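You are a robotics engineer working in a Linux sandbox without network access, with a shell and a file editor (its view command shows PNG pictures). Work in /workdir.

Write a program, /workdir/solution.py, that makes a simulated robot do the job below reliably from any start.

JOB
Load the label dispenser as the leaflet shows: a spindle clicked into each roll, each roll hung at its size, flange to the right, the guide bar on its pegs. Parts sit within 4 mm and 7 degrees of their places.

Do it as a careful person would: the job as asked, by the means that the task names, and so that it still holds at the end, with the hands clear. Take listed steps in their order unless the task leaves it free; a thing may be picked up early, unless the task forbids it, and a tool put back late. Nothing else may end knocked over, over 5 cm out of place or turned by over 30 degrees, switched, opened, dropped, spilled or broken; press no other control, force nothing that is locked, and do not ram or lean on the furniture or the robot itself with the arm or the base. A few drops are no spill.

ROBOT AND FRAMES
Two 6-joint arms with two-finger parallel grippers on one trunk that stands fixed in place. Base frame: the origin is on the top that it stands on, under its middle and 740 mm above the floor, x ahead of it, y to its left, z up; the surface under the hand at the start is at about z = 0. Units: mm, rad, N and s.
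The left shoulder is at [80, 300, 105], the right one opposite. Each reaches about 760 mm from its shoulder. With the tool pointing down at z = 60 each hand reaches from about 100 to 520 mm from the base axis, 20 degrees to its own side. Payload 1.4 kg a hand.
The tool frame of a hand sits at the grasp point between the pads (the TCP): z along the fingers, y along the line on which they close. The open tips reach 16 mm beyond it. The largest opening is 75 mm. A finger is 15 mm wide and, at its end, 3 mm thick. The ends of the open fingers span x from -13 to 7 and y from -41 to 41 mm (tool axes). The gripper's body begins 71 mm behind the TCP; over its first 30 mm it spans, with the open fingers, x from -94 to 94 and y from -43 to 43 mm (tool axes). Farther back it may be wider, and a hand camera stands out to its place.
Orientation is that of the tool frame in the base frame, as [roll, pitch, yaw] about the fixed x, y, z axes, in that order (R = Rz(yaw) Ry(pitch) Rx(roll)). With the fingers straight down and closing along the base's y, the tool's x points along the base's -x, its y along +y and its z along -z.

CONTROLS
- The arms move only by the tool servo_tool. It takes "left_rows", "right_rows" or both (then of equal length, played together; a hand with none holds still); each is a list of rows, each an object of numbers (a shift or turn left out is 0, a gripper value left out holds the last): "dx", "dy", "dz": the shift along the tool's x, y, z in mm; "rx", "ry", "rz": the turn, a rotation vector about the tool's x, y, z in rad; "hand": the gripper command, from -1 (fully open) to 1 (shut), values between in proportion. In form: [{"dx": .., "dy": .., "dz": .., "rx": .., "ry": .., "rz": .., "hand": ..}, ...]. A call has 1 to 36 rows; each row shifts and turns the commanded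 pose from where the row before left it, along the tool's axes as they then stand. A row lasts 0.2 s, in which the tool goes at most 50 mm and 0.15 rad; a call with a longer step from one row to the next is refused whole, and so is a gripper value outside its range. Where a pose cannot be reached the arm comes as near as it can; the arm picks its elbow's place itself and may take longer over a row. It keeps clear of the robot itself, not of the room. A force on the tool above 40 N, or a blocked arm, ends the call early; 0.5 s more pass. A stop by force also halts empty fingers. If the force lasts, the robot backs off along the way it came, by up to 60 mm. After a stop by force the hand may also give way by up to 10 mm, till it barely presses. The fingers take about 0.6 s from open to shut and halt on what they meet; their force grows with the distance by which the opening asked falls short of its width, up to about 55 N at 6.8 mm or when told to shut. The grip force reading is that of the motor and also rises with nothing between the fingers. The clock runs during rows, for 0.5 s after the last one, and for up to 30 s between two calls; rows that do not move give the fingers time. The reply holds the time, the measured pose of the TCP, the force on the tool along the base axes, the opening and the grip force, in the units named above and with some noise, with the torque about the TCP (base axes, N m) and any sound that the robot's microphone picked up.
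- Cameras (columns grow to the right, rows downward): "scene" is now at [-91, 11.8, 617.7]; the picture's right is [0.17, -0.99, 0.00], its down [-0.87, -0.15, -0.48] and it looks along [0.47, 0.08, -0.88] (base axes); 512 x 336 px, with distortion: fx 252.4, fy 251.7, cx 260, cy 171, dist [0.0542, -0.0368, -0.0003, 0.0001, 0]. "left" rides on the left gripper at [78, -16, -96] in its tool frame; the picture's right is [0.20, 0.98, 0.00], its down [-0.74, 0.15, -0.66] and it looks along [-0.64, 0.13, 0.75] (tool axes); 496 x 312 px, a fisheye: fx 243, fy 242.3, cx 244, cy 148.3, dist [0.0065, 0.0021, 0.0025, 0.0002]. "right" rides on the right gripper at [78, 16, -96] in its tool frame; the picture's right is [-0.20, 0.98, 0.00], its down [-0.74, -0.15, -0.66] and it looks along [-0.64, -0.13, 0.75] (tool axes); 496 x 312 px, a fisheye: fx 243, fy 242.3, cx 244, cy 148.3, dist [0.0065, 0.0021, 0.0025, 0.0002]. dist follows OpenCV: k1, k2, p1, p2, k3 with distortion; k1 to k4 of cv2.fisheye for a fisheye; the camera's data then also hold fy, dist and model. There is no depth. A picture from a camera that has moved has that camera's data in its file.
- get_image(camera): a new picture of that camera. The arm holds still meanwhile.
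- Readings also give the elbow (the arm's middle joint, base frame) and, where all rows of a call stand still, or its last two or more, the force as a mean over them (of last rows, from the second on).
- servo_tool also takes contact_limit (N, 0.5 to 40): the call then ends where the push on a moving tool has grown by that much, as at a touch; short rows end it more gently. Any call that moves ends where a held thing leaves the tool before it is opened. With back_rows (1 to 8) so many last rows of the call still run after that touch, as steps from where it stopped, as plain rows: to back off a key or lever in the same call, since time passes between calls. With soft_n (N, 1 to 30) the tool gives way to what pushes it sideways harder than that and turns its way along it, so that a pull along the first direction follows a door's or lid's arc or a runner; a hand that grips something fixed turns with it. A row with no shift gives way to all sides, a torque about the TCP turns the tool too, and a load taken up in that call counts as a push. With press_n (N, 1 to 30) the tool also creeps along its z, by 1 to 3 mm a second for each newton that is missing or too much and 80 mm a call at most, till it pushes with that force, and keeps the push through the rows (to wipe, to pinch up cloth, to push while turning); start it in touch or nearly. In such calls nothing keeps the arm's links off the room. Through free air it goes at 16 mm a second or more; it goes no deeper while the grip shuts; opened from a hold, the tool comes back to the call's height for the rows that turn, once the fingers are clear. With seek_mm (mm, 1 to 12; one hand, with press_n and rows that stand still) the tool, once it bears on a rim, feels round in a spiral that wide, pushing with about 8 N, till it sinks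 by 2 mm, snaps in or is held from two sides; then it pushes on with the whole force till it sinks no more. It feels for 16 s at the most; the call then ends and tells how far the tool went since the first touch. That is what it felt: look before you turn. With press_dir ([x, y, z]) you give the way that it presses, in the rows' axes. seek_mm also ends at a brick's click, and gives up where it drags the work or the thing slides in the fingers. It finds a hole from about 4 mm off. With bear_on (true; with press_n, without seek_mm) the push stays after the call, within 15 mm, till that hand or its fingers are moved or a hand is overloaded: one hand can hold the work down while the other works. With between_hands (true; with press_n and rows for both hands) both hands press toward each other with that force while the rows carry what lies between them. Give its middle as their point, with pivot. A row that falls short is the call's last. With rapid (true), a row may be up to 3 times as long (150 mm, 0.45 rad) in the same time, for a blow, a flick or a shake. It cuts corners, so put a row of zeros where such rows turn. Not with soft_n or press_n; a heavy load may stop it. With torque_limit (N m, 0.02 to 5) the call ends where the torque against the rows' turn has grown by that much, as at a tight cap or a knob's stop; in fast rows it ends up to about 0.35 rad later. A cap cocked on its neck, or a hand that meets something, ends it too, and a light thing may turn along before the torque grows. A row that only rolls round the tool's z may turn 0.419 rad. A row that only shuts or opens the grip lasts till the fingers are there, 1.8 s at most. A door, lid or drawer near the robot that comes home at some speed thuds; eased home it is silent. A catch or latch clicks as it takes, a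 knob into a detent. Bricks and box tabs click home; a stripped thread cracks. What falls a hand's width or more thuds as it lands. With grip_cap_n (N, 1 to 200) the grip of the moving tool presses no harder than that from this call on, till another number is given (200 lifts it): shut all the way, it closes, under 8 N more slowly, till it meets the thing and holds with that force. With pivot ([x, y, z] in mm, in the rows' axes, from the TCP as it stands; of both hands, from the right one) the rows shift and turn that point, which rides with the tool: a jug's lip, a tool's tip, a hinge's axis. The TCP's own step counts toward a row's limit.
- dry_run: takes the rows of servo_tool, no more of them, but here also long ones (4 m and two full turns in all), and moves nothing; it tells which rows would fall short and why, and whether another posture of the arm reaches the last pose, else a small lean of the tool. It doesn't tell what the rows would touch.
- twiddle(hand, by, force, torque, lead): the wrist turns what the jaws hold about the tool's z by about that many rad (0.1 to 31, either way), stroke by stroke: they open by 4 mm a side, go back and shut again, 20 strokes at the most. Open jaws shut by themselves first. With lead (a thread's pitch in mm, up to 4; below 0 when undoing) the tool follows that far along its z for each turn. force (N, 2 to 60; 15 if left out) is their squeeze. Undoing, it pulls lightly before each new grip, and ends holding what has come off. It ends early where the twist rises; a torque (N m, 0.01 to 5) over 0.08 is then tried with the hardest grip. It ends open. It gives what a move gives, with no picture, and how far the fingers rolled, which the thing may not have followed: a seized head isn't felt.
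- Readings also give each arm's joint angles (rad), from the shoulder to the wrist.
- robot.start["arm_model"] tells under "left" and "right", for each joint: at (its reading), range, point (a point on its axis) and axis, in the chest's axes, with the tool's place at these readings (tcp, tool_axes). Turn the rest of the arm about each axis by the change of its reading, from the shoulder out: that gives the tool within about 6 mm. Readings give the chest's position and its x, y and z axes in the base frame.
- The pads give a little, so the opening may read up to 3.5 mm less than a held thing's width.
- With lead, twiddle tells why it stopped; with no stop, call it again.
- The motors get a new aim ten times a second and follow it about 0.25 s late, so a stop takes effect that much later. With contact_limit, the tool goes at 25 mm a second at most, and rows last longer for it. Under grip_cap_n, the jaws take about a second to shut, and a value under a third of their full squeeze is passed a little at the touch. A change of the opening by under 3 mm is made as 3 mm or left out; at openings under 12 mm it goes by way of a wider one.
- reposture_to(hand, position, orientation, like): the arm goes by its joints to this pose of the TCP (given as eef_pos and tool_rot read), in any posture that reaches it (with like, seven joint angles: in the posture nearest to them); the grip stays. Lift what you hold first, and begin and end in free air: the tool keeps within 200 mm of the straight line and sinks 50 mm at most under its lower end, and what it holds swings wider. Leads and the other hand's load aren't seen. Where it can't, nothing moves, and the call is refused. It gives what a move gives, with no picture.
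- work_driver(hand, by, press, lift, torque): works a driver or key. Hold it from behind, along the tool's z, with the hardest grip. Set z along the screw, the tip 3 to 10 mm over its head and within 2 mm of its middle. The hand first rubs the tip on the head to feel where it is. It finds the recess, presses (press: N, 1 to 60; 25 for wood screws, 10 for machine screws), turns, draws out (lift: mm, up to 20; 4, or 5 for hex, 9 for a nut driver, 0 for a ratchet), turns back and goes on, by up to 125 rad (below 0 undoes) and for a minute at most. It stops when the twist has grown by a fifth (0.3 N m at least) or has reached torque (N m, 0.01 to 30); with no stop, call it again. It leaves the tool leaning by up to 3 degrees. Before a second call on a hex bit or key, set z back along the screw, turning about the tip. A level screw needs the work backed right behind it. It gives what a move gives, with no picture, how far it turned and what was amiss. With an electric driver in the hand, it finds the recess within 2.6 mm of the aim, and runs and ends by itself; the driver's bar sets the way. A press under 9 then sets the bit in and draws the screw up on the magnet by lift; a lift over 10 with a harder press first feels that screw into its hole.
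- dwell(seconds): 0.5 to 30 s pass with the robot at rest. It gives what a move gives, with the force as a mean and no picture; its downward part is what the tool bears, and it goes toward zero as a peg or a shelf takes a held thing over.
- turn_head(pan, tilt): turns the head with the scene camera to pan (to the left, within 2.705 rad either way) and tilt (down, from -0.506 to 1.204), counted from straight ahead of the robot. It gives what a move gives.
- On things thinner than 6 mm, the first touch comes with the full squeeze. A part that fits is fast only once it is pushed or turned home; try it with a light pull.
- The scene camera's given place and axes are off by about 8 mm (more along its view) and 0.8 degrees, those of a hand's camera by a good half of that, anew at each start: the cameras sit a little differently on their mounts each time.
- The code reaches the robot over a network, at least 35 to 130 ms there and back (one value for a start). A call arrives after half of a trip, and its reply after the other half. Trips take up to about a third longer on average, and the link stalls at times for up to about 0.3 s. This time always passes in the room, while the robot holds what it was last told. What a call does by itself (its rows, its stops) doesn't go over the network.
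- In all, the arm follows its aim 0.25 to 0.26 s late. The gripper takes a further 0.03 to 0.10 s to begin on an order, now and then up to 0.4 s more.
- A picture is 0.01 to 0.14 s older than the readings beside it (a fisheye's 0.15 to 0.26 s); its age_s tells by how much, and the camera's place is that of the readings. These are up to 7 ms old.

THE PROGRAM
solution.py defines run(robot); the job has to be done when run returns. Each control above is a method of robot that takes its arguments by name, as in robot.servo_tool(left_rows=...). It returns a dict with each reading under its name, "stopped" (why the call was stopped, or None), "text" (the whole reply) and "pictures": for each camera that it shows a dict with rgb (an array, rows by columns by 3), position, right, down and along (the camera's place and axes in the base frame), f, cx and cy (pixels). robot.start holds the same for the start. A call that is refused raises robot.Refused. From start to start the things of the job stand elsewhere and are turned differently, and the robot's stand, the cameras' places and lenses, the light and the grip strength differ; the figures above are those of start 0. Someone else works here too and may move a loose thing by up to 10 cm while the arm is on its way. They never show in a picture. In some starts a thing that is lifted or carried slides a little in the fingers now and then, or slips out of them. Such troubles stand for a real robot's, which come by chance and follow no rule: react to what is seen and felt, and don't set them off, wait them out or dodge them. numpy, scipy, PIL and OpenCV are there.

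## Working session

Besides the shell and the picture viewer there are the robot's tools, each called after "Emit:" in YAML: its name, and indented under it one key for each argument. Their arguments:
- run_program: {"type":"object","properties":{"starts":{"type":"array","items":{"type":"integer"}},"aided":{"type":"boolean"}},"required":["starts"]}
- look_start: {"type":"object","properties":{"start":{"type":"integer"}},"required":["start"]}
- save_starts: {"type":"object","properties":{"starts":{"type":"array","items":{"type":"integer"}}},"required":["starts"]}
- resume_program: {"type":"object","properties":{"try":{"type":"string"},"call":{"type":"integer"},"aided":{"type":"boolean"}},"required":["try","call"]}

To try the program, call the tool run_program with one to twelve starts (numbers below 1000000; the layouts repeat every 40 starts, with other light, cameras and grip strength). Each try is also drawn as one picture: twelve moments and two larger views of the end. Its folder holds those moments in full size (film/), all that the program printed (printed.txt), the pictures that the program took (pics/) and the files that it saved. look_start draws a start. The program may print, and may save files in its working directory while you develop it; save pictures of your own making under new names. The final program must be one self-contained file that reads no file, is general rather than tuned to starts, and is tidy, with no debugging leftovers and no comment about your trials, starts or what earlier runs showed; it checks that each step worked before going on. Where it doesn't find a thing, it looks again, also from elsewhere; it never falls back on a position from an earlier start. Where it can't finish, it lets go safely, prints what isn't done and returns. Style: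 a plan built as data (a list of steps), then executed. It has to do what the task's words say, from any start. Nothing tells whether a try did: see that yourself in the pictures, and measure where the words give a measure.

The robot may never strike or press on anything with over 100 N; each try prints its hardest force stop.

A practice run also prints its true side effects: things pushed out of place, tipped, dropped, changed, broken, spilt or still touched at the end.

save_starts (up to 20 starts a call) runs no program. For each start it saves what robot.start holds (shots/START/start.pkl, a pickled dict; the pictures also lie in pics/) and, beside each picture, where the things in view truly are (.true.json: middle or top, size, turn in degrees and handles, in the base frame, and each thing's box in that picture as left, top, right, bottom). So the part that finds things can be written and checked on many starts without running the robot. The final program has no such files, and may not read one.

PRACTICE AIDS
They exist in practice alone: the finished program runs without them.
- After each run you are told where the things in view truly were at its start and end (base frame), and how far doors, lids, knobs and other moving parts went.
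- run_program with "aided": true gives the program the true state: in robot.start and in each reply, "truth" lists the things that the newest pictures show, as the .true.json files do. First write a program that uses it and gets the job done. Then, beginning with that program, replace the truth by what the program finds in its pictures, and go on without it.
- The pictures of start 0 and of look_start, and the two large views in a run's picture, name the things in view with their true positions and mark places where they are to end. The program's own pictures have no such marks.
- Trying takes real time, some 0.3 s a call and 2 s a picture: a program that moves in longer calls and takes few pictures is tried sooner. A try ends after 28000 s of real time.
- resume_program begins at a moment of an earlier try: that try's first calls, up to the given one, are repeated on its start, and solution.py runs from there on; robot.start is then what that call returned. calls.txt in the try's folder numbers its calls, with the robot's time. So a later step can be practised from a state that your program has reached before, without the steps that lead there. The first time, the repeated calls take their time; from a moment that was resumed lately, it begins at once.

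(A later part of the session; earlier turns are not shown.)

```bash
cd /workdir; cat src/f_find.py src/h_calib.py
```

```text
# ---------------------------------------------------------------- finding things in a picture

CELL = 4.0
GROUND = np.moveaxis(np.mgrid[-60:760:CELL, -700:760:CELL, 0:1][..., 0], 0, -1)
LEAFLET_LEAN, LEAFLET_HEIGHT = 0.5, 275.0
POST = Drum(50, 0, 40, 560)
STAND = [Drum(52, 0, 50, 28), box((-250, 0), (-45, 45), (0, 32)), *PLATES.values()]
DESK = box((-900, 1200), (-1200, 1200), (-100, 0))
Sighting = namedtuple("Sighting", "score T seen")


def fences(view):
    """Solids for what bounds the desk: the leaning leaflets, the back wall and the wall on the left."""
    wood = ndimage.binary_opening((sample(view.like("desk"), view.pixels(GROUND)) > 0) & view.shows(GROUND))
    parts = ndimage.label(wood)[0]
    wood = (np.bincount(parts.ravel()) > 1500)[parts] & wood
    xs, ys = GROUND[:, 0, 0], GROUND[0, :, 1]
    foot = ndimage.grey_closing(np.maximum((wood * xs[:, None]).max(0), 400), int(110 / CELL))
    wall = np.percentile((wood * ys).max(1)[(xs > 220) & (xs < 600)], 70)
    solids = [box((foot.max() + 5, 1200), (-900, 900), (0, 900)), box((-400, 900), (wall, wall + 300), (0, 900))]
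    for k in range(0, len(ys) - 6, 6):
        x = foot[k:k + 7].min()
        if x < foot.max() - 40 and ys[k] < wall - 30:
            solids.append(Solid([(x + d, y, z) for y in ys[[k, k + 6]] for d, z in (
                (0, 0), (LEAFLET_LEAN * LEAFLET_HEIGHT, LEAFLET_HEIGHT), (300, LEAFLET_HEIGHT), (300, 0))]))
    return solids


def spots(view, colour, size, count):
    """Places over the desk where the colour stands out in a patch of about this size."""
    level = GROUND + (0, 0, BLOCK_HEIGHT + 4)
    like = np.maximum(sample(view.like(colour), view.pixels(level)), 0) * view.shows(level) * (level[..., 0] < 600)
    like = ndimage.gaussian_filter(like, size / CELL / 4) - ndimage.gaussian_filter(like, size / CELL / 2)
    peaks = (like == ndimage.maximum_filter(like, int(size / CELL))) & (like > 0.04)
    return level[peaks][np.argsort(-like[peaks])][:count]


def resting(shape, place, R, level=0.0):
    """The pose at this place in which the shape, turned by R, touches the level."""
    return pose(R, (place[0], place[1], level - (shape.corners @ R[2]).min()))


def leans(*tilts):
    """Turns that lean z by so many degrees, in so many directions."""
    return [frame((0, 0, 0), heading(a, tilt * DEG))[:3, :3] for tilt, n in tilts for a in around(n)]


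def yaws(n, part=1.0):
    return [turn(a * part * EZ)[:3, :3] for a in around(n)]


FLAT = spread((12, 12, 1.2), (0.4, 0.4, 8))
LOOSE = spread((8, 8, 5), 10)
SEEN_BEFORE, HELD = 0.3, 0.42


def pin_down(view, shape, T, allowed, level=True, known=0.0):
    """The shape fitted from T on, with a score from 0 to 1. The surer it is known to be there, the less its colour counts."""
    blurs = (3, 2, 1.4, 1, 0.8, 0.7) if apart(T, view.T) < 400 else (1.5, 1, 0.8, 0.7)
    found = fit(view, shape, T, allowed, blurs)
    share = max(match(view, shape, found.T, 0, level)[1], 0)
    return Sighting(float(np.sqrt((share + known * (1 - share)) * found.support)), found.T, found.seen)


RESTS = {SPINDLE: [(67, 14.7), (0, 28), (0, 30)], BAR: [(0, 6), (0, PEG[2] + 6)],
         **{shape: [(0, 10), (0, 28), (90, 28)] for shape in ROLLS.values()},
         **{shape: [(0, 28), (90, SLOT_HEIGHT), (90, 28)] for shape in (*TOPPED.values(), *LOADED.values())}}     # tilt in degrees, height


def steadied(view, shape, sighting, known):
    """The sighting, held to a known way of resting if that suits the picture as well."""
    eye, place, axis = view.T[:3, 3], sighting.T[:3, 3], sighting.T[:3, 2]
    for tilt, height in sorted(RESTS.get(shape, ()), key=lambda rest: abs(rest[1] - place[2])):
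        if abs(angle_between(axis, EZ) / DEG - tilt) < 17 and abs(place[2] - height) < 8:
            way = np.arctan2(axis[1], axis[0])
            T = frame(place + (place - eye) * (height - place[2]) / (place[2] - eye[2]), heading(way, tilt * DEG),
                      sighting.T[:3, 1])
            held = pin_down(view, shape, T, spread((6, 6, 1), (15 / shape.radius, 15 / shape.radius, 8)), known=known)
            if held.score > sighting.score - 0.06:
                return held
    return sighting


Kind = namedtuple("Kind", "colour size turns allowed least")
KINDS = {
    DISPENSER: Kind("grey", 130, yaws(36), FLAT, 0.42),
    LOADING_BLOCK: Kind("pine", 110, yaws(24, 0.5), FLAT, 0.2),
    SPINDLE_BLOCK: Kind("pine", 110, yaws(24, 0.5), FLAT, 0.2),
    BAR: Kind("red", 120, yaws(36, 0.5), spread((12, 12, 3), (1, 1, 8)), 0.35),
    CONE: Kind("white", 36, yaws(1), FLAT, 0.55),
    DISH: Kind("grey", 56, yaws(1), FLAT, 0.6),
    SPINDLE: Kind("orange", 36, leans((0, 1), (67, 16), (135, 8)), LOOSE, 0.4),
    **{shape: Kind(colour, 56, leans((0, 1), (20, 6), (36, 10), (62, 10), (90, 12)), LOOSE, 0.45)
       for colour, shape in ROLLS.items()},
    **{shape: Kind(colour, 56, leans((0, 1)), LOOSE, 0.45) for colour, shape in TOPPED.items()},
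    **{shape: Kind(colour, 56, leans((0, 1), (35, 10), (90, 16), (145, 10)), LOOSE, 0.45)
       for colour, shape in LOADED.items()},
}


def find_at(view, shape, place, reach, others):
    """The shape near this place, in whichever way it rests on the desk or on the others (a Room)."""
    kind, guesses = KINDS[shape], []
    for R in kind.turns:
        start = resting(shape, place, R)
        guesses.append(match(view, shape, start, reach))
        if kind.allowed is not FLAT and R[2, 2] > 0.99:
            guesses.append(match(view, shape, shift(0, 0, 2.5 if shape is SPINDLE else BLOCK_HEIGHT) @ start, reach))
    sightings = [Sighting(0.0, start, 0.0)]
    for _, share, T in sorted(guesses, key=lambda guess: -guess[0]):
        if share > 0.1 and len(sightings) < 5 and credible(shape, T, others):
            sightings.append(pin_down(view, shape, match(view, shape, T, 4)[2], kind.allowed))
    return max((s._replace(score=s.score * min(1, s.seen / 0.6)) for s in sightings), key=lambda s: s.score)


def credible(shape, T, others):
    """Whether the shape at T lies neither deep in one of the others nor in the air."""
    if KINDS[shape].allowed is FLAT:
        return min(s.distance(np.array([[*T[:2, 3], 4]]))[0] for s in others.solids) > 0
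    standing = T[2, 2] > 0.97 and "orange" in shape.colours
    limbs = limbs_of(shape)
    room = others.clearance([(limb, T) for limb in (limbs[:2] if standing else limbs)], 25, -99)
    return room > -7 and (room < 8 + 14 * standing or apply(T, shape.corners)[:, 2].min() < 1)


# ---------------------------------------------------------------- learning how arms and cameras err

CALIBRATION_VIEWS = 7
ARM_ERRORS = np.r_[[2 * DEG] * 6, [4] * 3, [0.5 * DEG] * 3, [2.5] * 3, [0.7 * DEG] * 2]     # joints, camera, base
HEAD_ERRORS, PLACE_ERRORS = np.r_[6, 6, 10, [0.8 * DEG] * 3], np.array([50, 50, 0.2])


def catch(view, T, reach):
    """The dispenser's fit where it may be up to reach (mm) and some degrees from T."""
    starts = [nudge(T, np.r_[0, 0, 0, 0, 0, yaw * DEG]) for yaw in ((0, -3, 3, -6, 6, -9, 9) if reach > 20 else (0,))]
    return max((fit(view, DISPENSER, match(view, DISPENSER, start, reach, False)[2], spread(12, 5),
                    (5, 4, 3, 2, 1.4, 1, 0.8, 0.7)) for start in starts), key=lambda f: f.support)


class Calibration:
    """Errors of joints, bases and camera mounts under which all pictures agree on where the dispenser stood."""

    def __init__(self, cell):
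        self.cell, self.records, self.places, self.x = cell, [], [], np.zeros(2 * len(ARM_ERRORS) + 6)
        self.nominal = [(arm, arm.mount, arm.first) for arm in cell.arms.values()]

    def new_place(self):
        T = self.cell["dispenser"].T
        self.places.append(resting(DISPENSER, T[:, 3], frame(T[:3, 3], EZ, T[:3, 1])[:3, :3]))
        self.x = np.r_[self.x, 0, 0, 0]

    def adopt(self, x):
        """Puts these errors into effect, and gives the dispenser's places."""
        *parts, head, shifts = np.split(x, np.cumsum([len(ARM_ERRORS)] * 2 + [6]))
        for (arm, mount, first), part in zip(self.nominal, parts):
            arm.offsets, camera, base = np.split(part * ARM_ERRORS, (6, 12))
            arm.mount, arm.footing = nudge(mount, camera), turn((*base[3:], 0))
            arm.footing[:3, 3] = links(arm.side, first)[4][:3, 3] - arm.frames(first)[4][:3, 3] + base[:3]
        self.cell.head_error = nudge(np.eye(4), head * HEAD_ERRORS)
        return [nudge(T, np.r_[dx, dy, 0, 0, 0, yaw])
                for T, (dx, dy, yaw) in zip(self.places, shifts.reshape(-1, 3) * PLACE_ERRORS)]

    def misses(self, x):
        places = self.adopt(x)
        misses = [weight @ gap(self.cell.eye(shot) @ seen, places[k]) for shot, k, seen, weight in self.records]
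        return np.concatenate([x] + [miss / (1 + miss @ miss / 60) ** 0.25 for miss in misses])

    def solve(self):
        result = least_squares(self.misses, self.x, max_nfev=15)
        self.x = result.x
        self.cell["dispenser"].T = self.adopt(self.x)[-1]
        return result.cost

    def add(self, shot, reach):
        """Takes the picture in if it shows the dispenser, in keeping with the others."""
        view = self.cell.view(shot)
        found = catch(view, self.cell["dispenser"].T, reach)
        trace(shot.camera, found.support, found.seen, gap(found.T, self.cell["dispenser"].T) * [1, 1, 1, 57, 57, 57])
        if found.support < 0.52 or found.seen < 0.45:
            return False
        doubt = np.linalg.inv(found.information) + spread(0.3, 0.1)
        before = self.misses(self.x) @ self.misses(self.x) / 2
        self.records.append((shot, len(self.places) - 1, inv(view.T) @ found.T,
                             np.linalg.cholesky(np.linalg.inv(doubt)).T))
        if self.solve() < before + 40:
            return True
        self.records.pop()
        self.solve()
        return False

    def tour(self, arm):
        """Has the hand look at the dispenser from postures far apart; tells whether enough pictures were good."""
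        cell, good, used = self.cell, 0, []
        room = cell.room(extra=CLUTTER)
        postures, worth = cell.viewpoints(arm, apply(cell["dispenser"].T, (0, -10, 30)), 255)
        merit = worth.copy()
        while good < CALIBRATION_VIEWS and len(used) < good + 5 and merit.max() > 0:
            k, margin = int(np.argmax(merit)), 45 if good < 2 else 25
            merit[k] = 0
            if arm.clearance(postures[k], room, OPEN, (), margin + 1, margin) > margin:
                way = route(arm, postures[k], room, margin) or route(arm, postures[k], room, 0.65 * margin)
                if way:
                    arm.move(way)
                    good += self.add(cell.snap(arm.side), 60 if good < 4 else 18)
                used.append(postures[k])
                distances = np.linalg.norm((postures[:, None] - used) * (1, 1, 1, 1, 1, 0.6), axis=2).min(1)
                merit = (merit > 0) * distances * worth
        cell.go(arm, HOME, 25)
        return good >= CALIBRATION_VIEWS

    def overlook(self):
        """Finds the dispenser from the head; tells whether it has been moved."""
        cell, dispenser = self.cell, self.cell["dispenser"]
        shot, old = cell.snap("scene"), dispenser.T
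        cell.search(cell.view(shot), [dispenser])
        if dispenser.T is None:
            dispenser.T = old
            raise Trouble("the dispenser is not to be seen")
        moved = not self.places or differs(old, dispenser.T, 6, 2)
        if moved:
            self.new_place()
        self.add(shot, 10)
        return moved


def calibrate(cell):
    calibration = Calibration(cell)
    calibration.overlook()
    for arm in cell.arms.values():
        for _ in range(4):
            kept = list(calibration.records)
            complete = calibration.tour(arm)
            toured = calibration.records[len(kept):]
            if not calibration.overlook() and complete:
                break
            calibration.records = [record for record in calibration.records if all(record is not r for r in toured)]
            calibration.solve()
        else:
            raise Trouble(f"the {arm.side} camera does not make out the dispenser")
    trace(lambda: calibration.x[:34].reshape(2, -1) * ARM_ERRORS * np.where(ARM_ERRORS < 1, 57, 1))
    trace(lambda: np.linalg.norm(calibration.misses(calibration.x)[len(calibration.x):].reshape(-1, 6), axis=1))
```

```bash
cd /workdir; cat src/g_cell.py
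```

```text
# ---------------------------------------------------------------- the work cell: what is where

TURNS = Rotation.random(6000, random_state=0).as_matrix()
SIGHTS = np.random.default_rng(0).uniform((-0.6, -0.5, 0.8), (0.6, -0.15, 1.2), (len(TURNS), 3))
HEAD = (0.0, 1.05)
BASE_SHAPES = (DISPENSER, LOADING_BLOCK, SPINDLE_BLOCK)
INVENTORY = [("dispenser", DISPENSER), ("loading block", LOADING_BLOCK), ("spindle block", SPINDLE_BLOCK),
             ("guide bar", BAR), *((f"{colour} roll", shape) for colour, shape in ROLLS.items()),
             *[("spindle", SPINDLE), ("cone holder", CONE), ("cone dish", DISH)] * 3]
SEARCH_PLACES = [(x, s * y) for s in (1, -1) for x, y in ((400, 100), (180, 100), (250, 300), (450, 330), (300, 500), (60, 480))]
CLUTTER = [box((190, 700), (-700, 700), (0, 55)), box((60, 190), (-190, 190), (0, 55))]    # whatever may lie about


def poses_with(points, at):
    """Tool poses in all orientations, each of which brings its point of the tool's frame to a place."""
    poses = np.tile(np.eye(4), (len(TURNS), 1, 1))
    poses[:, :3, :3], poses[:, :3, 3] = TURNS, at - (TURNS @ points[..., None])[..., 0]
    return poses


def rests_at(cell, thing, T, across, along, degrees):
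    """Whether the thing lies at T within so many mm across and along its z, and so many degrees."""
    if thing.T is None or cell.holder(thing):
        return False
    off = apply(inv(T), thing.T[:3, 3])
    return norm(off[:2]) < across and abs(off[2]) < along and angle_between(thing.T[:3, 2], T[:3, 2]) < degrees * DEG


class Cell:
    """The two arms, the cameras and all that is known to stand around them."""

    def __init__(self, robot):
        self.robot = robot
        self.arms = {side: Arm(robot, side) for side in BASES}
        self.things, self.fences = [Thing(*entry) for entry in INVENTORY], []
        self.head_error, self.subjects = np.eye(4), ()       # subjects: the things being worked on
        self.calibrated = self.checked = False
        self.woods = {camera: wood_tones(picture) for camera, picture in robot.start["pictures"].items()}

    def __getitem__(self, name):
        return next(thing for thing in self.things if thing.name == name)

    def other(self, arm):
        return next(a for a in self.arms.values() if a is not arm)

    def holder(self, thing):
        return next((arm for arm in self.arms.values() if arm.load is thing), None)

    def lying(self, *but):
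        """The things at rest whose place is known."""
        return [thing for thing in self.things if thing.T is not None and thing not in but and not self.holder(thing)]

    def solids(self, *but):
        return [solid for thing in self.lying(*but) for solid in thing.solids()]

    def room(self, *but, extra=()):
        """All but these things. Where one of them is seen a little under the desk, the desk goes down with it."""
        level = min([0.0] + [apply(thing.T, thing.shape.corners)[:, 2].min() for thing in but if thing.T is not None])
        return Room([DESK.moved(shift(0, 0, max(level, -3))), POST, *STAND, *self.fences, *self.solids(*but), *extra])

    def go(self, arm, q, margin=15.0):
        """Takes the arm to a posture, round whatever is in the way."""
        other = self.other(arm)
        extra = other.solids() + solids_of([(limb, other.T @ at) for limb, at in other.burden()])
        room = self.room(extra=extra + CLUTTER)
        way = route(arm, q, room, margin) or route(arm, q, room, margin / 2)
        if not way:
            raise Trouble(f"the {arm.side} arm has no free way")
        arm.trail += [arm.q, *way[:-1]]
        arm.move(way)

    def park(self, arm):
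        if np.abs(arm.q - HOME).max() > 0.1:
            self.go(arm, HOME)

    def rest(self):
        reply = self.robot.dwell(seconds=0.6)
        for arm in self.arms.values():
            arm.read(reply)

    def snap(self, camera):
        self.rest()
        picture = self.robot.get_image(camera=camera)["pictures"][camera]
        self.woods[camera] = np.vstack([self.woods[camera], wood_tones(picture)])
        return Shot(camera, picture, {side: (arm.q, arm.width) for side, arm in self.arms.items()})

    def eye(self, shot):
        if shot.camera == "scene":
            return camera_pose(shot.picture) @ self.head_error
        arm = self.arms[shot.camera]
        return arm.frames(shot.arms[arm.side][0])[4] @ arm.mount

    def view(self, shot):
        """The picture, as far as the robot itself and the fences leave it free."""
        view = View(shot.picture, self.eye(shot), commonest(self.woods[shot.camera]))
        for side, arm in self.arms.items():
            solids = arm.solids(*shot.arms[side])
            view = view.behind(solids[-len(ARM):], 8).behind(solids[:-len(ARM)], 1 if side == shot.camera else 2)
        return view.behind(STAND, 4).behind(self.fences, 4)

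    def look(self, camera):
        return self.view(self.snap(camera))

    def viewpoints(self, arm, target, distance):
        """Postures from which the hand's camera sees the target over the fingers, and how good each view is."""
        rays = unit(SIGHTS * (1, 1, 0) + EZ) @ arm.mount[:3, :3].T
        postures = arm.solve(poses_with(arm.mount[:3, 3] + distance * SIGHTS[:, 2:] * rays, target))
        slopes = -(TURNS[:, 2] * rays).sum(1)
        good = (arm.leeway(postures) > 0.08) & (slopes > 0.55)
        return postures[good], (slopes - 0.3 * SIGHTS[:, 0] ** 2)[good]

    def peer(self, arm, target, distance, unlike=()):
        """Brings the hand's camera over the target, to another place than the postures in unlike."""
        postures, slopes = self.viewpoints(arm, target, distance)
        cost = np.linalg.norm((postures - arm.q) * EFFORT, axis=1) - 6 * slopes
        for q in unlike:
            cost += 4 * (np.linalg.norm(postures - q, axis=1) < 0.9)
        other = self.other(arm).solids()
        room = self.room(extra=other + CLUTTER)
        for q in postures[np.argsort(cost)]:
            eye = (arm.frames(q)[4] @ arm.mount)[:3, 3]
            if (arm.clearance(q, room, OPEN, arm.burden(), 16, 15) > 15
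                    and all(s.entry(eye, (target - eye)[None], 10)[0] > 1 for s in arm.solids(q)[-len(ARM):] + other)):
                return self.go(arm, q)
        raise Trouble(f"the {arm.side} camera cannot be brought over the place")

    def unhidden(self, view, *things):
        """The view of these things, as far as the others leave it free."""
        held = [(limb, arm.T @ at) for arm in self.arms.values() if arm.load not in things for limb, at in arm.burden()]
        return view.behind(self.solids(*things), -1).behind(solids_of(held), 2)

    def supports(self, *things):
        """What these things may rest on, and cannot lie in."""
        flat = KINDS[things[0].shape].allowed is FLAT
        return Room([POST, *STAND, *self.fences,
                     *self.solids(*things, *(t for t in self.things if flat and t.shape not in BASE_SHAPES))])

    def carries(self, base, T):
        """Whether what is at T stands over the base."""
        if base.shape not in BASE_SHAPES or base.T is None or T[2, 3] < 15:
            return False
        place, corners = apply(inv(base.T), T[:3, 3])[:2], base.shape.corners[:, :2]
        return ((corners.min(0) < place) & (place < corners.max(0))).all()

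    def settle(self, thing, T):
        """Notes a new pose; what rests on the thing goes along."""
        T = aligned(thing.shape, T, thing.T)
        for rider in [rider for rider in self.lying() if self.carries(thing, rider.T)]:
            rider.T, rider.near = T @ inv(thing.T) @ rider.T, rider.near and apart(T, thing.T) < 9
        level = KINDS[thing.shape].allowed is LOOSE and T[2, 2] > np.cos(5 * DEG)
        thing.T = frame(T[:3, 3], EZ, T[:3, 1]) if level else T

    def tally(self):
        """A spindle that stands in a roll counts as a part of it; each bare roll has one other spindle somewhere."""
        spindles = [thing for thing in self.things if thing.shape is SPINDLE]
        for roll, spindle in itertools.product(self.lying(), spindles):
            if roll.shape in ROLLS.values() and rests_at(self, spindle, roll.T @ shift(0, 0, SEATED), 7, 7, 15):
                roll.shape, spindle.T = TOPPED[roll.shape.colour], None
        wanted = sum(thing.shape in ROLLS.values() for thing in self.things)
        spindles.sort(key=lambda spindle: (not self.holder(spindle), spindle.T is None, not spindle.near))
        self.things = [thing for thing in self.things if thing not in spindles[wanted:]]
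        self.things += [Thing("spindle", SPINDLE) for _ in range(wanted - len(spindles))]

    def is_other(self, thing, shape, T):
        """Whether what shows at T is a piece of a fence, or is known as another thing."""
        return (any(fence.distance(T[None, :3, 3])[0] < 10 for fence in self.fences)
                or any(apart(other.T, T) < 20 and other.shape.colours & shape.colours for other in self.lying(thing)))

    def find(self, view, things):
        """Gives each thing the best sighting of its kind; where two claim one place, the surer gets it."""
        view, others, claims = self.unhidden(view, *things), self.supports(*things), []
        for shape in dict.fromkeys(shape for thing in things for shape in thing.guises()):
            kind, letdowns = KINDS[shape], [T for thing in things if shape in thing.guises() for T in thing.letdowns]
            sightings = [find_at(view, shape, place, 0.55 * kind.size, others) for place in spots(view, kind.colour, kind.size, 20)]
            sightings += [pin_down(view, shape, T, kind.allowed, known=SEEN_BEFORE) for T in letdowns if shape in LOADED.values()]
            for score, T, _ in sightings:
                if shape.colour == "white" and self.carries(self["dispenser"], T):      # whose walls look much alike
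                    score -= 0.15 if shape in LOADED.values() else 0.4
                if score > kind.least:
                    doubts = sum(apart(T, old) < 50 for old in letdowns) + 2 * (T[0, 3] > 560)
                    claims.append((score + 0.15 * (shape in TOPPED.values()) - 0.1 * doubts, shape, T))
        found = []
        for _, shape, T in sorted(claims, key=lambda claim: -claim[0]):
            thing = next((thing for thing in things if thing not in found and shape in thing.guises()), None)
            if thing and all(apart(T, other.T) > 27 for other in found) and not self.is_other(thing, shape, T):
                thing.shape, thing.T = shape, T
                found.append(thing)

    def search(self, view, things):
        """Looks for these things all over the view, save against the robot and the fences, whose colours mislead."""
        plain = copy.copy(view)
        plain.depth = view.depth * (view.depth > 5e3)
        flat = [[thing] for thing in things if thing.shape in (*BASE_SHAPES, BAR)]
        small = [thing for thing in things if [thing] not in flat]
        for thing in things:
            thing.T, thing.near, thing.sought = None, False, False
        for group in flat + [small] * bool(small) + [group for group in flat if small]:
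            self.find(plain, group)
        for thing in small:
            if thing.T is not None:
                self.sight(view, thing)
        self.tally()

    def sight(self, view, thing, least=0.0):
        """Measures a resting thing near its known place; tells whether it was made out there."""
        shape, kind, start = thing.shape, KINDS[thing.shape], thing.T
        view, known = self.unhidden(view, thing), SEEN_BEFORE * (thing.near and kind.allowed is LOOSE)
        if kind.allowed is FLAT:
            start = resting(shape, start[:, 3], frame(start[:3, 3], EZ, start[:3, 1])[:3, :3])
        starts = [start, match(view, shape, start, 14)[2]]
        starts += [pose(None, 5 * heading(a)) @ start for a in around(4) if kind.allowed is FLAT and thing.near]
        best = max((pin_down(view, shape, T, kind.allowed, known=known) for T in starts), key=lambda s: s.score)
        if best.score < 0.5 or not thing.near or shape is BAR:
            rival = find_at(view, shape, start[:3, 3], 90 if shape is BAR else 30, self.supports(thing))
            best = rival if rival.score > best.score + (0.04 if shape is BAR else 0.15) * thing.near else best
        best = steadied(view, shape, best, known)
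        if thing.near and kind.allowed is not FLAT:
            kept = max((pin_down(view, shape, T, spread(2, 30 / shape.radius), known=known)
                        for T in (start, match(view, shape, start, 14, False)[2])), key=lambda s: s.score)
            best = kept if kept.score > best.score - 0.06 else best
        seen = best.score > max(kind.least, least) and not self.is_other(thing, shape, best.T)
        if seen:
            self.settle(thing, best.T)
            thing.near = apart(view.T, best.T) < 330 and best.score > kind.least + 0.1 * (not thing.near)
        trace(*[] if 'cone' in thing.name else ["  sight"], thing.name, best.score, best.T[:3, 3], round(angle_between(best.T[:3, 2], EZ) / DEG), lambda: err(thing, best.T))
        return seen

    def shown(self, view, thing):
        """Which part of the thing the view would show."""
        points = apply(thing.T, thing.shape.outline(apply(inv(thing.T), view.T[:3, 3]))[:, :3])
        return self.unhidden(view, thing).shows(points).mean()

    def hides(self, view, thing):
        """Whether the view shows too little of a small thing to tell anything."""
        return thing.shape not in BASE_SHAPES and self.shown(view, thing) < 0.25

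    def vanished(self, view, thing):
        """Whether the view shows the thing's place without it."""
        return self.shown(view, thing) > 0.5 and match(self.unhidden(view, thing), thing.shape, thing.T, 9)[1] < 0.15

    def watch(self, arm, target):
        """Looks with the hand's camera: measures what the hand holds, the target, and what lies around it."""
        view = self.look(arm.side)
        if arm.load:
            self.measure(view, arm)
        for thing in self.lying():
            if thing is target:
                if not (arm.load and self.hides(view, thing)) and not self.sight(view, thing):
                    raise thing.lost("is not where it was")
            elif apart(thing.T, target.T) < (220 if thing.shape in BASE_SHAPES else 130):
                if self.vanished(view, thing) or (not thing.near and self.shown(view, thing) > 0.6):
                    self.sight(view, thing, 0.5)
                elif self.carries(thing, target.T) and self.shown(view, thing) > 0.4:
                    self.sight(view, thing, 0.6)
        return view

    def measure(self, view, holder):
        """How the held thing sits between the holder's fingers; it may have slid, or swung about their pads."""
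        shape, anchor = holder.load.shape, holder.grip.anchor
        view, pad, start = self.unhidden(view, holder.load), holder.T @ shift(*PAD), holder.T @ anchor
        slide, swing = (2.5, 1.5) if shape is BAR else (4, 8)       # little of the bar is in view

        def fitted(T, degrees):
            return pin_down(view, shape, T, spread((slide, 1.5, slide), (1, degrees, 1), pad, T[:3, 3]), False, HELD)

        swung = sorted((match(view, shape, pad @ turn(a * DEG * EY) @ inv(pad) @ start, 10, False)
                        for a in range(-96, 97, 12)), key=lambda guess: -guess[0])
        best = max((fitted(T, swing) for T in (start, match(view, shape, start, 8, False)[2])), key=lambda s: s.score)
        for rival in (fitted(T, 8) for _, _, T in swung[:4] if best.score < 0.75):
            best = rival if rival.score > best.score + 0.08 else best
        T = inv(holder.T) @ aligned(shape, best.T, start)
        trace("  in hand", best.score, gap(T, anchor) * [1, 1, 1, 57, 57, 57], lambda: err(holder.load, best.T))
        if best.score < 0.48:
            raise Trouble(f"the {holder.load.name} is not made out in the {holder.side} hand")
        holder.grip = Grip(T, holder.grip.width)
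        holder.grip.anchor = frame(T[:3, 3] * (1, 0, 1), T[:3, 2] * (1, 0, 1)) if differs(T, anchor, 6, 5) else anchor

    def clings(self, arm, thing, left_at):
        """Whether the thing has come along with one of the opened fingers, from where it was left."""
        view, shape = self.unhidden(self.look(arm.side), thing), thing.shape
        stays, *comes = (pin_down(view, shape, match(view, shape, T, 3, False)[2], spread(2, 2), False, SEEN_BEFORE).score
                         for T in (left_at, *(arm.T @ shift(0, aside) @ arm.grip.T for aside in (-4, 4))))
        trace("  clings?", stays, max(comes))
        return max(comes) > max(stays + 0.15, 0.6)

    def survey(self):
        """Checks all resting things from the head, and searches for those that are gone."""
        for arm in self.arms.values():
            self.park(arm)
        view = self.look("scene")
        for base in self.lying():
            if base.shape in BASE_SHAPES:
                old, near = base.T, base.near
                self.search(view, [base])
                new, base.T, base.near = base.T, old, near
                if new is not None and differs(aligned(base.shape, new, old), old, 9, 4):
                    self.settle(base, new)
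                    base.near = False
        gone = [thing for thing in self.things if not self.holder(thing) and (
            thing.T is None or not (thing.shape in BASE_SHAPES or self.still_there(view, thing)))]
        if any(len(thing.guises()) > 1 for thing in gone):
            gone += [thing for thing in self.lying(*gone) if thing.shape is SPINDLE and not thing.near]
        self.search(view, gone)

    def still_there(self, view, thing):
        old, near = thing.T, thing.near
        if thing.sought or self.carries(self["dispenser"], old):
            return not thing.sought
        if self.shown(view, thing) < 0.5:
            return near or not thing.failures
        seen = self.sight(view, thing)
        if seen and near and apart(old, thing.T) < 9:
            thing.T, thing.near = old, True
        return seen

    def hunt(self, thing):
        """Looks for the thing from the head, then with the hands all over the desk."""
        self.survey()
        for x, y in SEARCH_PLACES:
            arm = self.arms["left" if y > 0 else "right"]
            if thing.T is None:
                self.park(self.other(arm))
                with suppress(Trouble):
                    self.peer(arm, np.array([x, y, 0]), 330)
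                    self.search(self.look(arm.side), [thing])
        if thing.T is None:
            raise Trouble(f"the {thing.name} is not to be found")

    def inspect(self, thing, riders=()):
        """Has the nearer hand look at the thing, and at those that ride on it, from close by."""
        free = [arm for arm in self.arms.values() if not arm.load] or list(self.arms.values())
        arm = min(free, key=lambda a: norm(thing.T[:3, 3] - BASES[a.side]))
        self.park(self.other(arm))
        self.peer(arm, thing.T[:3, 3], 260 if thing.shape in (*BASE_SHAPES, BAR) else 200, thing.viewed[-2:])
        thing.viewed.append(arm.q)
        view = self.watch(arm, thing)
        for rider in riders:
            rider.near = rider.T is not None and self.sight(view, rider)

    def confirm(self, *things):
        """Takes a close look at the first of these things that needs one; tells whether there was such a one."""
        for thing in things:
            if not thing.near and not self.holder(thing):
                if thing.T is None:
                    self.hunt(thing)
                self.inspect(thing)
                return True
        return False


Shot = namedtuple("Shot", "camera picture arms")
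```

```bash
cd /workdir; cat src/i_grips.py; cat dev.py
```

```text
# ---------------------------------------------------------------- ways to hold things and to pass them on

BACK, LIFT = 60.0, 60.0         # from how far a hand closes in; how far it lifts what it takes
PAD, DEEP_PAD = (-0.5, 0, 9), (-3, 0, 2)
SPINS = np.array([turn(a * EZ) for a in around(24)])


def round_grips(shape, holds):
    """Grips from all sides. A hold: the places along the axis, of which the first that leaves the hand off the rest of
    the thing is taken, the width there, the point on the pads, and a cost."""
    room, grips = Room(shape.solids), []
    for (places, width, pad, cost), tilt in itertools.product(holds, range(-180, 180, 15)):
        end_on = shape is SPINDLE and 10 < tilt % 180 < 65      # the hand's camera looks along the axis
        for z in places:
            T = shift(*pad) @ turn((180 - tilt) * DEG * EY) @ shift(0, 0, -z)
            if room.clearance(hand_limbs("left", inv(T), width + 5), 2, 1.4) > 1.4:
                grips.append(Grip(T, width, cost + 0.15 * (tilt % 90 > 0) + 0.15 * (tilt % 30 > 0) + 1.8 * end_on))
                break
    return grips


@lru_cache(maxsize=None)
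def grips_of(shape):
    rim = [((0,), 56, DEEP_PAD, 0), ((0,), 56, PAD, 0.3), ((3,), 56, PAD, 0.7)]
    upper, lower = np.arange(19.8, 23.5, 0.8), -np.arange(17.5, 21, 0.8)
    if shape is BAR:        # best at a hole, where the fingers pass the hanging rolls
        holds = [(108, tilt, 0.35) for tilt in (22, 30, 40)] + [(-107, tilt, 0) for tilt in (8, 0, -10, -20, -30)]
        holds += itertools.product(range(-102, 103, 34), range(-45, 46, 15), [1.5])
        return [Grip(shift(1, 0, 16) @ turn((180 + tilt) * DEG * EY) @ shift(x, 0, 4.2 - 6 * abs(np.sin(tilt * DEG))),
                     14, cost + abs(tilt) / 300) for x, tilt, cost in holds]
    if shape is SPINDLE:
        return round_grips(shape, [(upper, 11.6, PAD, 0), (lower, 11.6, PAD, 0.2), ((-1, -2, -3, -4), 22.6, PAD, 0),
                                   ((9.8,), 40, PAD, 1)])
    if shape in TOPPED.values():        # to press on the spindle
        return [grip for grip in round_grips(shape, [(upper + SEATED + 1, 11.6, PAD, 0)]) if grip.T[2, 2] < -0.96]
    if shape in ROLLS.values():
        return round_grips(shape, rim + [((6,), 56, PAD, 1.3), ((-3,), 56, PAD, 0.7)])
    return round_grips(shape, rim + [(upper + SEATED, 11.6, PAD, 0), (lower - SEATED, 11.6, PAD, 0.2)])


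def spins_of(shape, step=1):
    return SPINS[::12 if shape is BAR else step]


Stance = namedtuple("Stance", "cost arm grip T")


def stance(arm, shape, T, grip, opening, room, slack=0.0):
    """The best tool pose for taking up, or letting go of, a thing at T with this grip; None if there is none.

    A grip yet to be taken needs some room to spare, as it never turns out quite as planned."""
    least_leeway, least_free = (-0.005, 0.0) if grip is arm.grip else (0.02, 1.2)
    poses = T @ spins_of(shape) @ inv(grip.T)
    paths = [poses, poses @ shift(0, 0, -25), poses @ shift(0, 0, -BACK), shift(0, 0, 25) @ poses, shift(0, 0, LIFT) @ poses]
    postures = arm.solve(np.array(paths))
    leeways = arm.leeway(postures).min(0)
    costs = grip.cost + 3 * (1 + poses[:, 2, 2]) + 4 * poses[:, 2, 1] ** 2 + 0.04 / np.maximum(leeways, 0.018)
    for balk in arm.balks:
        distances = np.linalg.norm((poses - balk)[:, :3] / (0.3, 0.3, 0.3, 20), axis=(1, 2))
        leeways[distances < 0.8] = -1
        costs += 2 * np.exp(-distances ** 2 / 2)
    best = None
    for k in sorted(np.flatnonzero(leeways > least_leeway), key=lambda k: costs[k]):
        if best and costs[k] + 0.5 > best.cost:
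            break
        free = 8.0
        for step, width in enumerate([opening] * 3 + [grip.width] * 3):
            if free > least_free:
                free = arm.clearance(postures[step % 5, k], room, width, (), free, least_free, slack)
        if free > least_free:
            shyness = 0.4 * (18 - arm.crowding(arm.frames(postures[0, k]), opening, (), 18, -99))
            best = best_of([best, Stance(costs[k] + 4 / max(free, 1.1) + shyness, arm, grip, poses[k])])
    return best


def best_of(stances):
    return min(filter(None, stances), key=lambda s: s.cost, default=None)


def ways_to_take(cell, thing):
    """Stances, the best first; after troubles with the thing, others get their chance."""
    room, chance = cell.room(thing), np.random.default_rng(thing.failures)
    takes = filter(None, (stance(arm, thing.shape, thing.T, grip, grip.opening, room, 11)
                          for grip in grips_of(thing.shape) for arm in cell.arms.values() if not arm.load))
    takes = [take._replace(cost=take.cost + chance.uniform(0, thing.failures / 2)) for take in takes]
    return sorted(takes, key=lambda take: take.cost)


@lru_cache(maxsize=None)
def handshakes(side, shape, held, taken):
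    """Poses of the taker's tool in the giver's frame in which the two hands stay apart, each with its gap."""
    if shape is not BAR and (held.T[2, :3] @ taken.T[2, :3] > 0.9 or abs(held.T[2, 2] + taken.T[2, 2]) > 1.75):
        return []
    taker = next(s for s in BASES if s != side)
    giver = Room(solids_of(hand_limbs(side, np.eye(4), held.width) + hand_limbs(side, np.eye(4), held.release)[-6:]))
    found = []
    for between in held.T @ spins_of(shape, 2) @ inv(taken.T):
        free = 12.0 if between[2, 2] < 0.35 or shape is BAR else 0
        for T, width in ((between, taken.width), (between, taken.opening), (between @ shift(0, 0, -30), taken.opening),
                         (shift(0, 0, 20) @ between, taken.width), (shift(0, 0, 45) @ between, taken.width)):
            if free > 3:
                free = giver.clearance(hand_limbs(taker, T, width), free, 3)
        if free > 3:
            found.append((free, between))
    return found


MEETING_PLACES = np.array([(300, 0, 170), (250, 0, 230), (350, 0, 200), (300, 70, 190), (300, -70, 190)])
PASS_COST = 3.0
Meeting = namedtuple("Meeting", "cost giver posture taken between")


class Planner:
    """Finds the fewest passes from hand to hand after which a thing can be put where it is to go."""

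    def __init__(self, cell, thing, goal):
        self.cell, self.thing, self.goal, self.room = cell, thing, goal, cell.room(thing)
        self.wide = cell.room(thing, extra=CLUTTER)
        for name in ("ending", "onward", "offers", "meeting"):
            setattr(self, name, lru_cache(maxsize=None)(getattr(self, name)))

    def ending(self, arm, grip):
        """How this grip puts the thing down."""
        shape = self.thing.shape
        flips = np.pi * EX * np.arange(1 + (shape in ROLLS.values()))[:, None]      # a bare roll has no upper side
        return best_of(stance(arm, shape, self.goal.pose() @ turn(flip), grip, grip.release, self.room) for flip in flips)

    def offers(self, arm, grip):
        """Tool poses and postures in which the arm can hold the thing out."""
        poses = np.vstack([poses_with(grip.T[:3, 3], place) for place in MEETING_PLACES])
        poses = poses[arm.leeway(arm.solve(poses)) > 0.12]
        poses = poses[arm.leeway(arm.solve(poses @ shift(0, 0, -BACK))) > 0.05]
        return poses, arm.solve(poses)

    def meeting(self, giver, held, taken):
        taker, options = self.cell.other(giver), []
        for free, between in handshakes(giver.side, self.thing.shape, held, taken):
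            poses, postures = self.offers(giver, held)
            ends, starts = taker.solve(poses @ between), taker.solve(poses @ between @ shift(0, 0, -BACK))
            leeways = np.minimum(np.minimum(taker.leeway(ends), taker.leeway(starts) + 0.05), giver.leeway(postures))
            effort = np.linalg.norm((postures - giver.q) * EFFORT, axis=1) + np.linalg.norm((ends - HOME) * EFFORT, axis=1)
            options += [(PASS_COST / 2 + taken.cost + 8 / free + 0.1 / leeways[k] + 0.2 * effort[k], postures[k], ends[k], starts[k], between)
                        for k in np.flatnonzero(leeways > 0.1)]
        for cost, posture, end, start, between in sorted(options, key=lambda option: option[0])[:25]:
            solids, eye = giver.solids(posture, held.width), (taker.frames(start)[4] @ taker.mount)[:3, 3]
            middle = (giver.frames(posture)[4] @ held.T)[:3, 3]
            if (giver.clearance(posture, self.wide, held.release, (), 16, 15) > 15
                    and all(taker.clearance(q, self.wide, taken.opening, (), 16, 15) > 15 for q in (end, start))
                    and taker.clearance(end, Room(solids[-len(ARM):]), taken.opening, (), 11, 10) > 10
                    and all(s.entry(eye, (middle - eye)[None])[0] > 0.93 for s in solids)):
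                return Meeting(cost, giver, posture, taken, between)

    def onward(self, arm, grip, passes):
        """The cost of getting the thing down from this grip with so many passes, and the first step; or None."""
        if not passes:
            return self.ending(arm, grip) and (self.ending(arm, grip).cost, self.ending(arm, grip))
        takers = [(self.onward(self.cell.other(arm), g, passes - 1), g) for g in grips_of(self.thing.shape)
                  if g.cost < 0.5 and handshakes(arm.side, self.thing.shape, grip, g)]
        best = None
        for rest, taken in sorted((t for t in takers if t[0]), key=lambda t: t[0][0]):
            meeting = not (best and rest[0] + 1 > best[0]) and self.meeting(arm, grip, taken)
            if meeting and (not best or rest[0] + meeting.cost < best[0]):
                best = rest[0] + meeting.cost, meeting
        return best

    def next_step(self):
        """A stance in which to take the thing up or put it down, a meeting in which to pass it on, or None."""
        thing, holder, ways = self.thing, self.cell.holder(self.thing), []
        takes = [] if holder else ways_to_take(self.cell, thing)
        for passes in range(4):
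            if holder:
                ways += filter(None, [self.onward(holder, holder.grip, passes)])
            rests = ((take, self.onward(take.arm, take.grip, passes)) for take in takes)
            ways += itertools.islice(((take.cost + rest[0], take) for take, rest in rests if rest), 4)
            if ways and (passes or min(cost for cost, _ in ways) < 3 + PASS_COST):
                return min(ways, key=lambda way: way[0])[1]


import pickle,json,os,sys,glob,time
np.set_printoptions(precision=2, suppress=True, linewidth=170)
def start(i): return pickle.load(open(f'/workdir/shots/{i}/start.pkl','rb'))
def truth(i,cam='scene'): return json.load(open(f'/workdir/shots/{i}/pics/000_{cam}.true.json'))['things']
def picture(f):
    f=f[:-4] if f.endswith('.png') else f
    p=json.load(open(f+'.json')); p['rgb']=cv2.imread(f+'.png')[...,::-1].copy(); return p
def draw(view,shape,T,s=3,im=None,col=(0,255,0),raw=None):
    if im is None: im=cv2.resize(np.clip(view.rgb,0,255).astype(np.uint8)[...,::-1],None,fx=s,fy=s,interpolation=cv2.INTER_CUBIC)
    P=apply(T,shape.outline(apply(inv(T),view.T[:3,3]))[:,:3]); P=P[view.shows(P)]
    for u in view.pixels(P): cv2.circle(im,tuple(((u+.5)*s-.5).round().astype(int).tolist()),1 if s>2 else 0,col,-1)
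    return im
def crop(view,shape,T,s=6,w=50,h=42,both=True):
    u=view.pixels(T[:3,3]).round().astype(int); u=np.clip(u,[w,h],view.size-[w,h])
    a=cv2.resize(np.clip(view.rgb,0,255).astype(np.uint8)[...,::-1],None,fx=s,fy=s,interpolation=cv2.INTER_CUBIC); b=draw(view,shape,T,s,a.copy())
    return np.vstack([i[(u[1]-h)*s:(u[1]+h)*s,(u[0]-w)*s:(u[0]+w)*s] for i in ((a,b) if both else (b,))])
def grid(ims,cols):
    h=max(i.shape[0] for i in ims); w=max(i.shape[1] for i in ims)
    ims=[cv2.copyMakeBorder(i,0,h-i.shape[0],0,w-i.shape[1],0) for i in ims]
    while len(ims)%cols: ims.append(np.zeros_like(ims[0]))
    return np.vstack([np.hstack(ims[i:i+cols]) for i in range(0,len(ims),cols)])
sys.path.insert(0,'/workdir')
CLOCK=dict(t=0,n=0,pic=0); LOG=None
def trace(*a):
    a=[x() if callable(x) else x for x in a]
    if 'cone' in str(a[0]): return
    print(f"[{CLOCK['t']:.0f}s c{CLOCK['n']} p{CLOCK['pic']}]",*[round(x,2) if isinstance(x,float) else x for x in a],file=LOG,flush=True)
def mark(cell,step):
    dump(cell,f"cell_{CLOCK['n']}.pkl"); return '== '+step.text
TRUTH=[]
def true(name,near=None):
    L=[t for t in TRUTH if name in t['name']]
    return min(L,key=lambda t:0 if near is None else norm(np.array(t['centre'])-near)) if L else None
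def err(thing,T):
    t=true(thing.name.split()[-1] if 'block' not in thing.name else thing.name,T[:3,3]) if thing.name!='spindle' else true('roll spindle',T[:3,3])
    if thing.name.endswith('roll'): t=true('label roll',T[:3,3])
    if thing.name=='dispenser': t=true('dispenser base'); T=T@shift(0,-12.5,32)
    if 'block' in thing.name: T=T@shift(0,0,9)
    return f"err {(T[:3,3]-t['centre']).round(1)} t{t['tilt']}" if t else ''
class Counted:
    def __init__(s,r): s.r=r; s.start=r.start; s.Refused=r.Refused
    def __getattr__(s,k):
        def f(**a):
            x=getattr(s.r,k)(**a); CLOCK['n']+=1; CLOCK['t']=x.get('time_s',CLOCK['t'])
            if k=='get_image': CLOCK['pic']=CLOCK['n']
            if 'truth' in x: TRUTH[:]=x['truth'] if isinstance(x['truth'],list) else x['truth']['things']
            if 'heard' in x['text'] or 'sound' in x['text'] or x['stopped']: trace('    TEXT',x['stopped'],[l for l in x['text'].split('\n') if 'sound' in l or 'heard' in l])
            odd=[l for l in x['text'].split('\n') if 'short' in l]
            if odd: trace('    ODD',odd)
            return x
        return f
_snap=Cell.snap
def _snap2(s,camera):
    x=_snap(s,camera)
    if LOG: dump(s,f"shot_{CLOCK['n']}.pkl",shot=(x.camera,x.arms))
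    return x
Cell.snap=_snap2
def dump(cell,name,**more):
    d=dict(arms={s:{k:v for k,v in vars(a).items() if k not in('robot','load','grip')}|{'grip':a.grip and (a.grip.T,a.grip.width),'anchor':a.grip and a.grip.anchor}|{'load':cell.things.index(a.load) if a.load else None} for s,a in cell.arms.items()},
      things=[(t.name,shape_name(t.shape),{k:v for k,v in vars(t).items() if k not in('name','shape')}) for t in cell.things],fences=[f.corners for f in cell.fences],
      rest={k:v for k,v in vars(cell).items() if k not in('robot','arms','things','fences','subjects')},**more)
    pickle.dump(d,open(name,'wb'))
def shapes():
    return dict(SPINDLE=SPINDLE,LB=LOADING_BLOCK,SB=SPINDLE_BLOCK,BAR=BAR,D=DISPENSER,CONE=CONE,DISH=DISH,**ROLLS,**{'L'+k:v for k,v in LOADED.items()},**{'T'+k:v for k,v in TOPPED.items()})
def shape_name(s): return [k for k,v in shapes().items() if v is s][0]
def undump(name,robot=None):
    d=pickle.load(open(name,'rb')); c=Cell.__new__(Cell); c.robot=robot; c.subjects=(); vars(c).update(d['rest']); c.fences=[Solid(f) for f in d['fences']]; c.things=[]; c.arms={}
    for n,s,v in d['things']:
        t=Thing(n,shapes()[s],v['T']); vars(t).update(v); c.things.append(t)
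    for s,v in d['arms'].items():
        a=Arm.__new__(Arm); vars(a).update(dict(fumbles=0,balks=[],trail=[])|v); a.robot=robot; a.grip=a.grip and Grip(*a.grip); a.grip and setattr(a.grip,'anchor',v.get('anchor',a.grip.T)); a.load=None if a.load is None else c.things[a.load]; c.arms[s]=a
    return c,d
def gname(g): return f"w{g.width:.0f}z{apply(inv(g.T),PAD)[2]:.0f}t{np.arctan2(g.T[0,2],-g.T[2,2])/DEG:.0f}"+(f"x{apply(inv(g.T),PAD)[0]:.0f}" if g.width==14 else '')
def say(cell,thing,step):
    if step is None: return 'NOWAY'
    if isinstance(step,Meeting): return f"pass>{cell.other(step.giver).side[0].upper()} {gname(step.taken)} c{step.cost:.1f}"
    return f"{'put' if cell.holder(thing) else 'take'} {step.arm.side[0].upper()} {gname(step.grip)} tilt{angle_between(step.T[:3,2],-EZ)/DEG:.0f} c{step.cost:.1f}"
def shot(run,n):
    """cell and view of picture n (call count as in the trace)"""
    d0=f'/workdir/runs/{run}/'; c,d=undump(d0+f'shot_{n}.pkl'); cam,arms=d['shot']
    ns=sorted(int(f.split('_')[-1][:-4]) for f in glob.glob(d0+'shot_*.pkl')); fs=sorted(glob.glob(d0+'pics/*.png'))[-len(ns):]
    f=fs[ns.index(n)]; assert cam in f
    return c,c.view(Shot(cam,picture(f),arms))
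def plot(ys,lim,w=260,h=170):
    im=np.full((h,w,3),255,np.uint8)
    for g in (-.5,0,.5): y=int(h/2-g*h/2); cv2.line(im,(0,y),(w,y),(200,200,200),1)
    for y,col in zip(ys,((200,0,0),(0,0,0),(0,0,220))):
        P=np.c_[np.linspace(4,w-4,len(y)),h/2-np.clip(np.array(y)/lim,-1,1)*h/2].astype(np.int32); cv2.polylines(im,[P],False,col,1,cv2.LINE_AA)
        if col[0]:
            for p in P: cv2.circle(im,tuple(p.tolist()),2,col,-1)
    cv2.rectangle(im,(0,0),(w-1,h-1),(0,0,0)); return im
def show(run,n,names,s=2,box=None):
    c,v=shot(run,n); im=None
    for name,col in zip(names,((0,255,0),(0,0,255),(255,0,255))):
        t=c[name] if name!='s' else min((t for t in c.things if t.shape is SPINDLE and t.T is not None),key=lambda t:(not c.holder(t),apart(t.T,c['white roll'].T))); a=c.holder(t)
        if a: c.measure(v,a); T=a.T@a.grip.T
        else: c.sight(v,t); T=t.T
        im=draw(c.unhidden(v,t),t.shape,T,s,im,col)
    u=v.pixels(T[:3,3]).astype(int); u=np.clip(u,(100,80),v.size-(100,80))
    return im[(u[1]-80)*s:(u[1]+80)*s,(u[0]-100)*s:(u[0]+100)*s]
```

```bash
cd /workdir; cat ed.py; grep -v 'trace(' -n src/*.py | awk -F: '{l=$0; sub(/^[^:]*:[^:]*:/,"",l); if (length(l)>120) print $1":"$2":"length(l)":"l}'; python3 -c "import pyflakes" ; python3 -c "import pylint"; python3 --version
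```

```text
def sub(f,a,b,n=1):
    f=f if '.' in f else [x for x in __import__('glob').glob('/workdir/src/*.py') if x.split('/')[-1][0]==f][0]
    s=open(f).read(); assert a in s,(f,a); open(f,'w').write(s.replace(a,b) if n==0 else s.replace(a,b,n))
def cut(f,a,b,new):
    f=f if '.' in f else [x for x in __import__('glob').glob('/workdir/src/*.py') if x.split('/')[-1][0]==f][0]
    s=open(f).read(); i=s.index(a); j=s.index(b,i) if b else len(s); open(f,'w').write(s[:i]+new+s[j:])
src/b_vision.py:145:121:    score = sum(covered(view.like(colour)[wide] * free, inside & (colours == colour)) for colour in set(colours[inside]))
src/b_vision.py:199:121:    return Fit(T, float(trust.mean()), float(shown.mean()), H[:6, :6] - np.outer(H[6, :6], H[6, :6]) / (H + prior)[6, 6])
src/c_things.py:25:123:                 [rectangle(xs, ys, z, 6) for z in (0, BLOCK_HEIGHT)] + [circle(x, 0, BLOCK_HEIGHT, hole) for x in places],
src/e_motion.py:50:121:        room = np.minimum(q - LIMITS[:, 0] + np.minimum(self.offsets, 0), LIMITS[:, 1] - q - np.maximum(self.offsets, 0))
src/e_motion.py:155:121:            if abs(self.width - width) < 2 or not self.send([{"hand": float(np.clip(1 - 2 * width / OPEN, -1, 1))}, {}]):
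src/e_motion.py:209:126:    vias = sorted((q for q in [*vias, *arm.trail[-4:], HOME] if arm.leeway(q) > 0.03), key=lambda q: length([arm.q, q, goal]))
src/f_find.py:58:126:    """The shape fitted from T on, with a score from 0 to 1. The surer it is known to be there, the less its colour counts."""
src/f_find.py:67:139:         **{shape: [(0, 28), (90, SLOT_HEIGHT), (90, 28)] for shape in (*TOPPED.values(), *LOADED.values())}}     # tilt in degrees, height
src/g_cell.py:10:129:SEARCH_PLACES = [(x, s * y) for s in (1, -1) for x, y in ((400, 100), (180, 100), (250, 300), (450, 330), (300, 500), (60, 480))]
src/g_cell.py:174:132:            sightings = [find_at(view, shape, place, 0.55 * kind.size, others) for place in spots(view, kind.colour, kind.size, 20)]
src/g_cell.py:175:130:            sightings += [pin_down(view, shape, T, kind.allowed, known=SEEN_BEFORE) for T in letdowns if shape in LOADED.values()]
src/g_cell.py:281:122:        stays, *comes = (pin_down(view, shape, match(view, shape, T, 3, False)[2], spread(2, 2), False, SEEN_BEFORE).score
src/i_grips.py:54:125:    paths = [poses, poses @ shift(0, 0, -25), poses @ shift(0, 0, -BACK), shift(0, 0, 25) @ poses, shift(0, 0, LIFT) @ poses]
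src/i_grips.py:126:122:        return best_of(stance(arm, shape, self.goal.pose() @ turn(flip), grip, grip.release, self.room) for flip in flips)
src/i_grips.py:141:123:            effort = np.linalg.norm((postures - giver.q) * EFFORT, axis=1) + np.linalg.norm((ends - HOME) * EFFORT, axis=1)
src/i_grips.py:142:142:            options += [(PASS_COST / 2 + taken.cost + 8 / free + 0.1 / leeways[k] + 0.2 * effort[k], postures[k], ends[k], starts[k], between)
src/j_skills.py:111:121:    """Down to T; while the thing bears on a rim, lifts it and tries a little aside. Gives the height left, and where."""
src/j_skills.py:128:126:    """Lowers a roll between its walls, then with its plain face close by one of them, so that the flange passes the other."""
src/j_skills.py:140:123:    """Puts the bar's hole between the fingers on its peg, then sweeps the far end over the other peg till it is caught."""
src/j_skills.py:197:124:    heights = np.maximum(2 - (turns[:, 2] @ apply(grip.T, thing.shape.corners).T).min(1), 5 - (turns[:, 2] @ hand.T).min(1))
src/k_steps.py:5:124:SLOTS = {colour: shift((k - 1) * SLOT_PITCH - 1.5, 0, SLOT_HEIGHT) @ turn(np.pi / 2 * EY) for k, colour in enumerate(SIZES)}
src/k_steps.py:12:125:    return best_of(stance(arm, shape, T, grip, grip.opening, room) for arm in cell.arms.values() for grip in grips_of(shape))
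Python 3.13.15Traceback (most recent call last):
  File "<string>", line 1, in <module>
    import pyflakes
ModuleNotFoundError: No module named 'pyflakes'
Traceback (most recent call last):
  File "<string>", line 1, in <module>
    import pylint
ModuleNotFoundError: No module named 'pylint'
```

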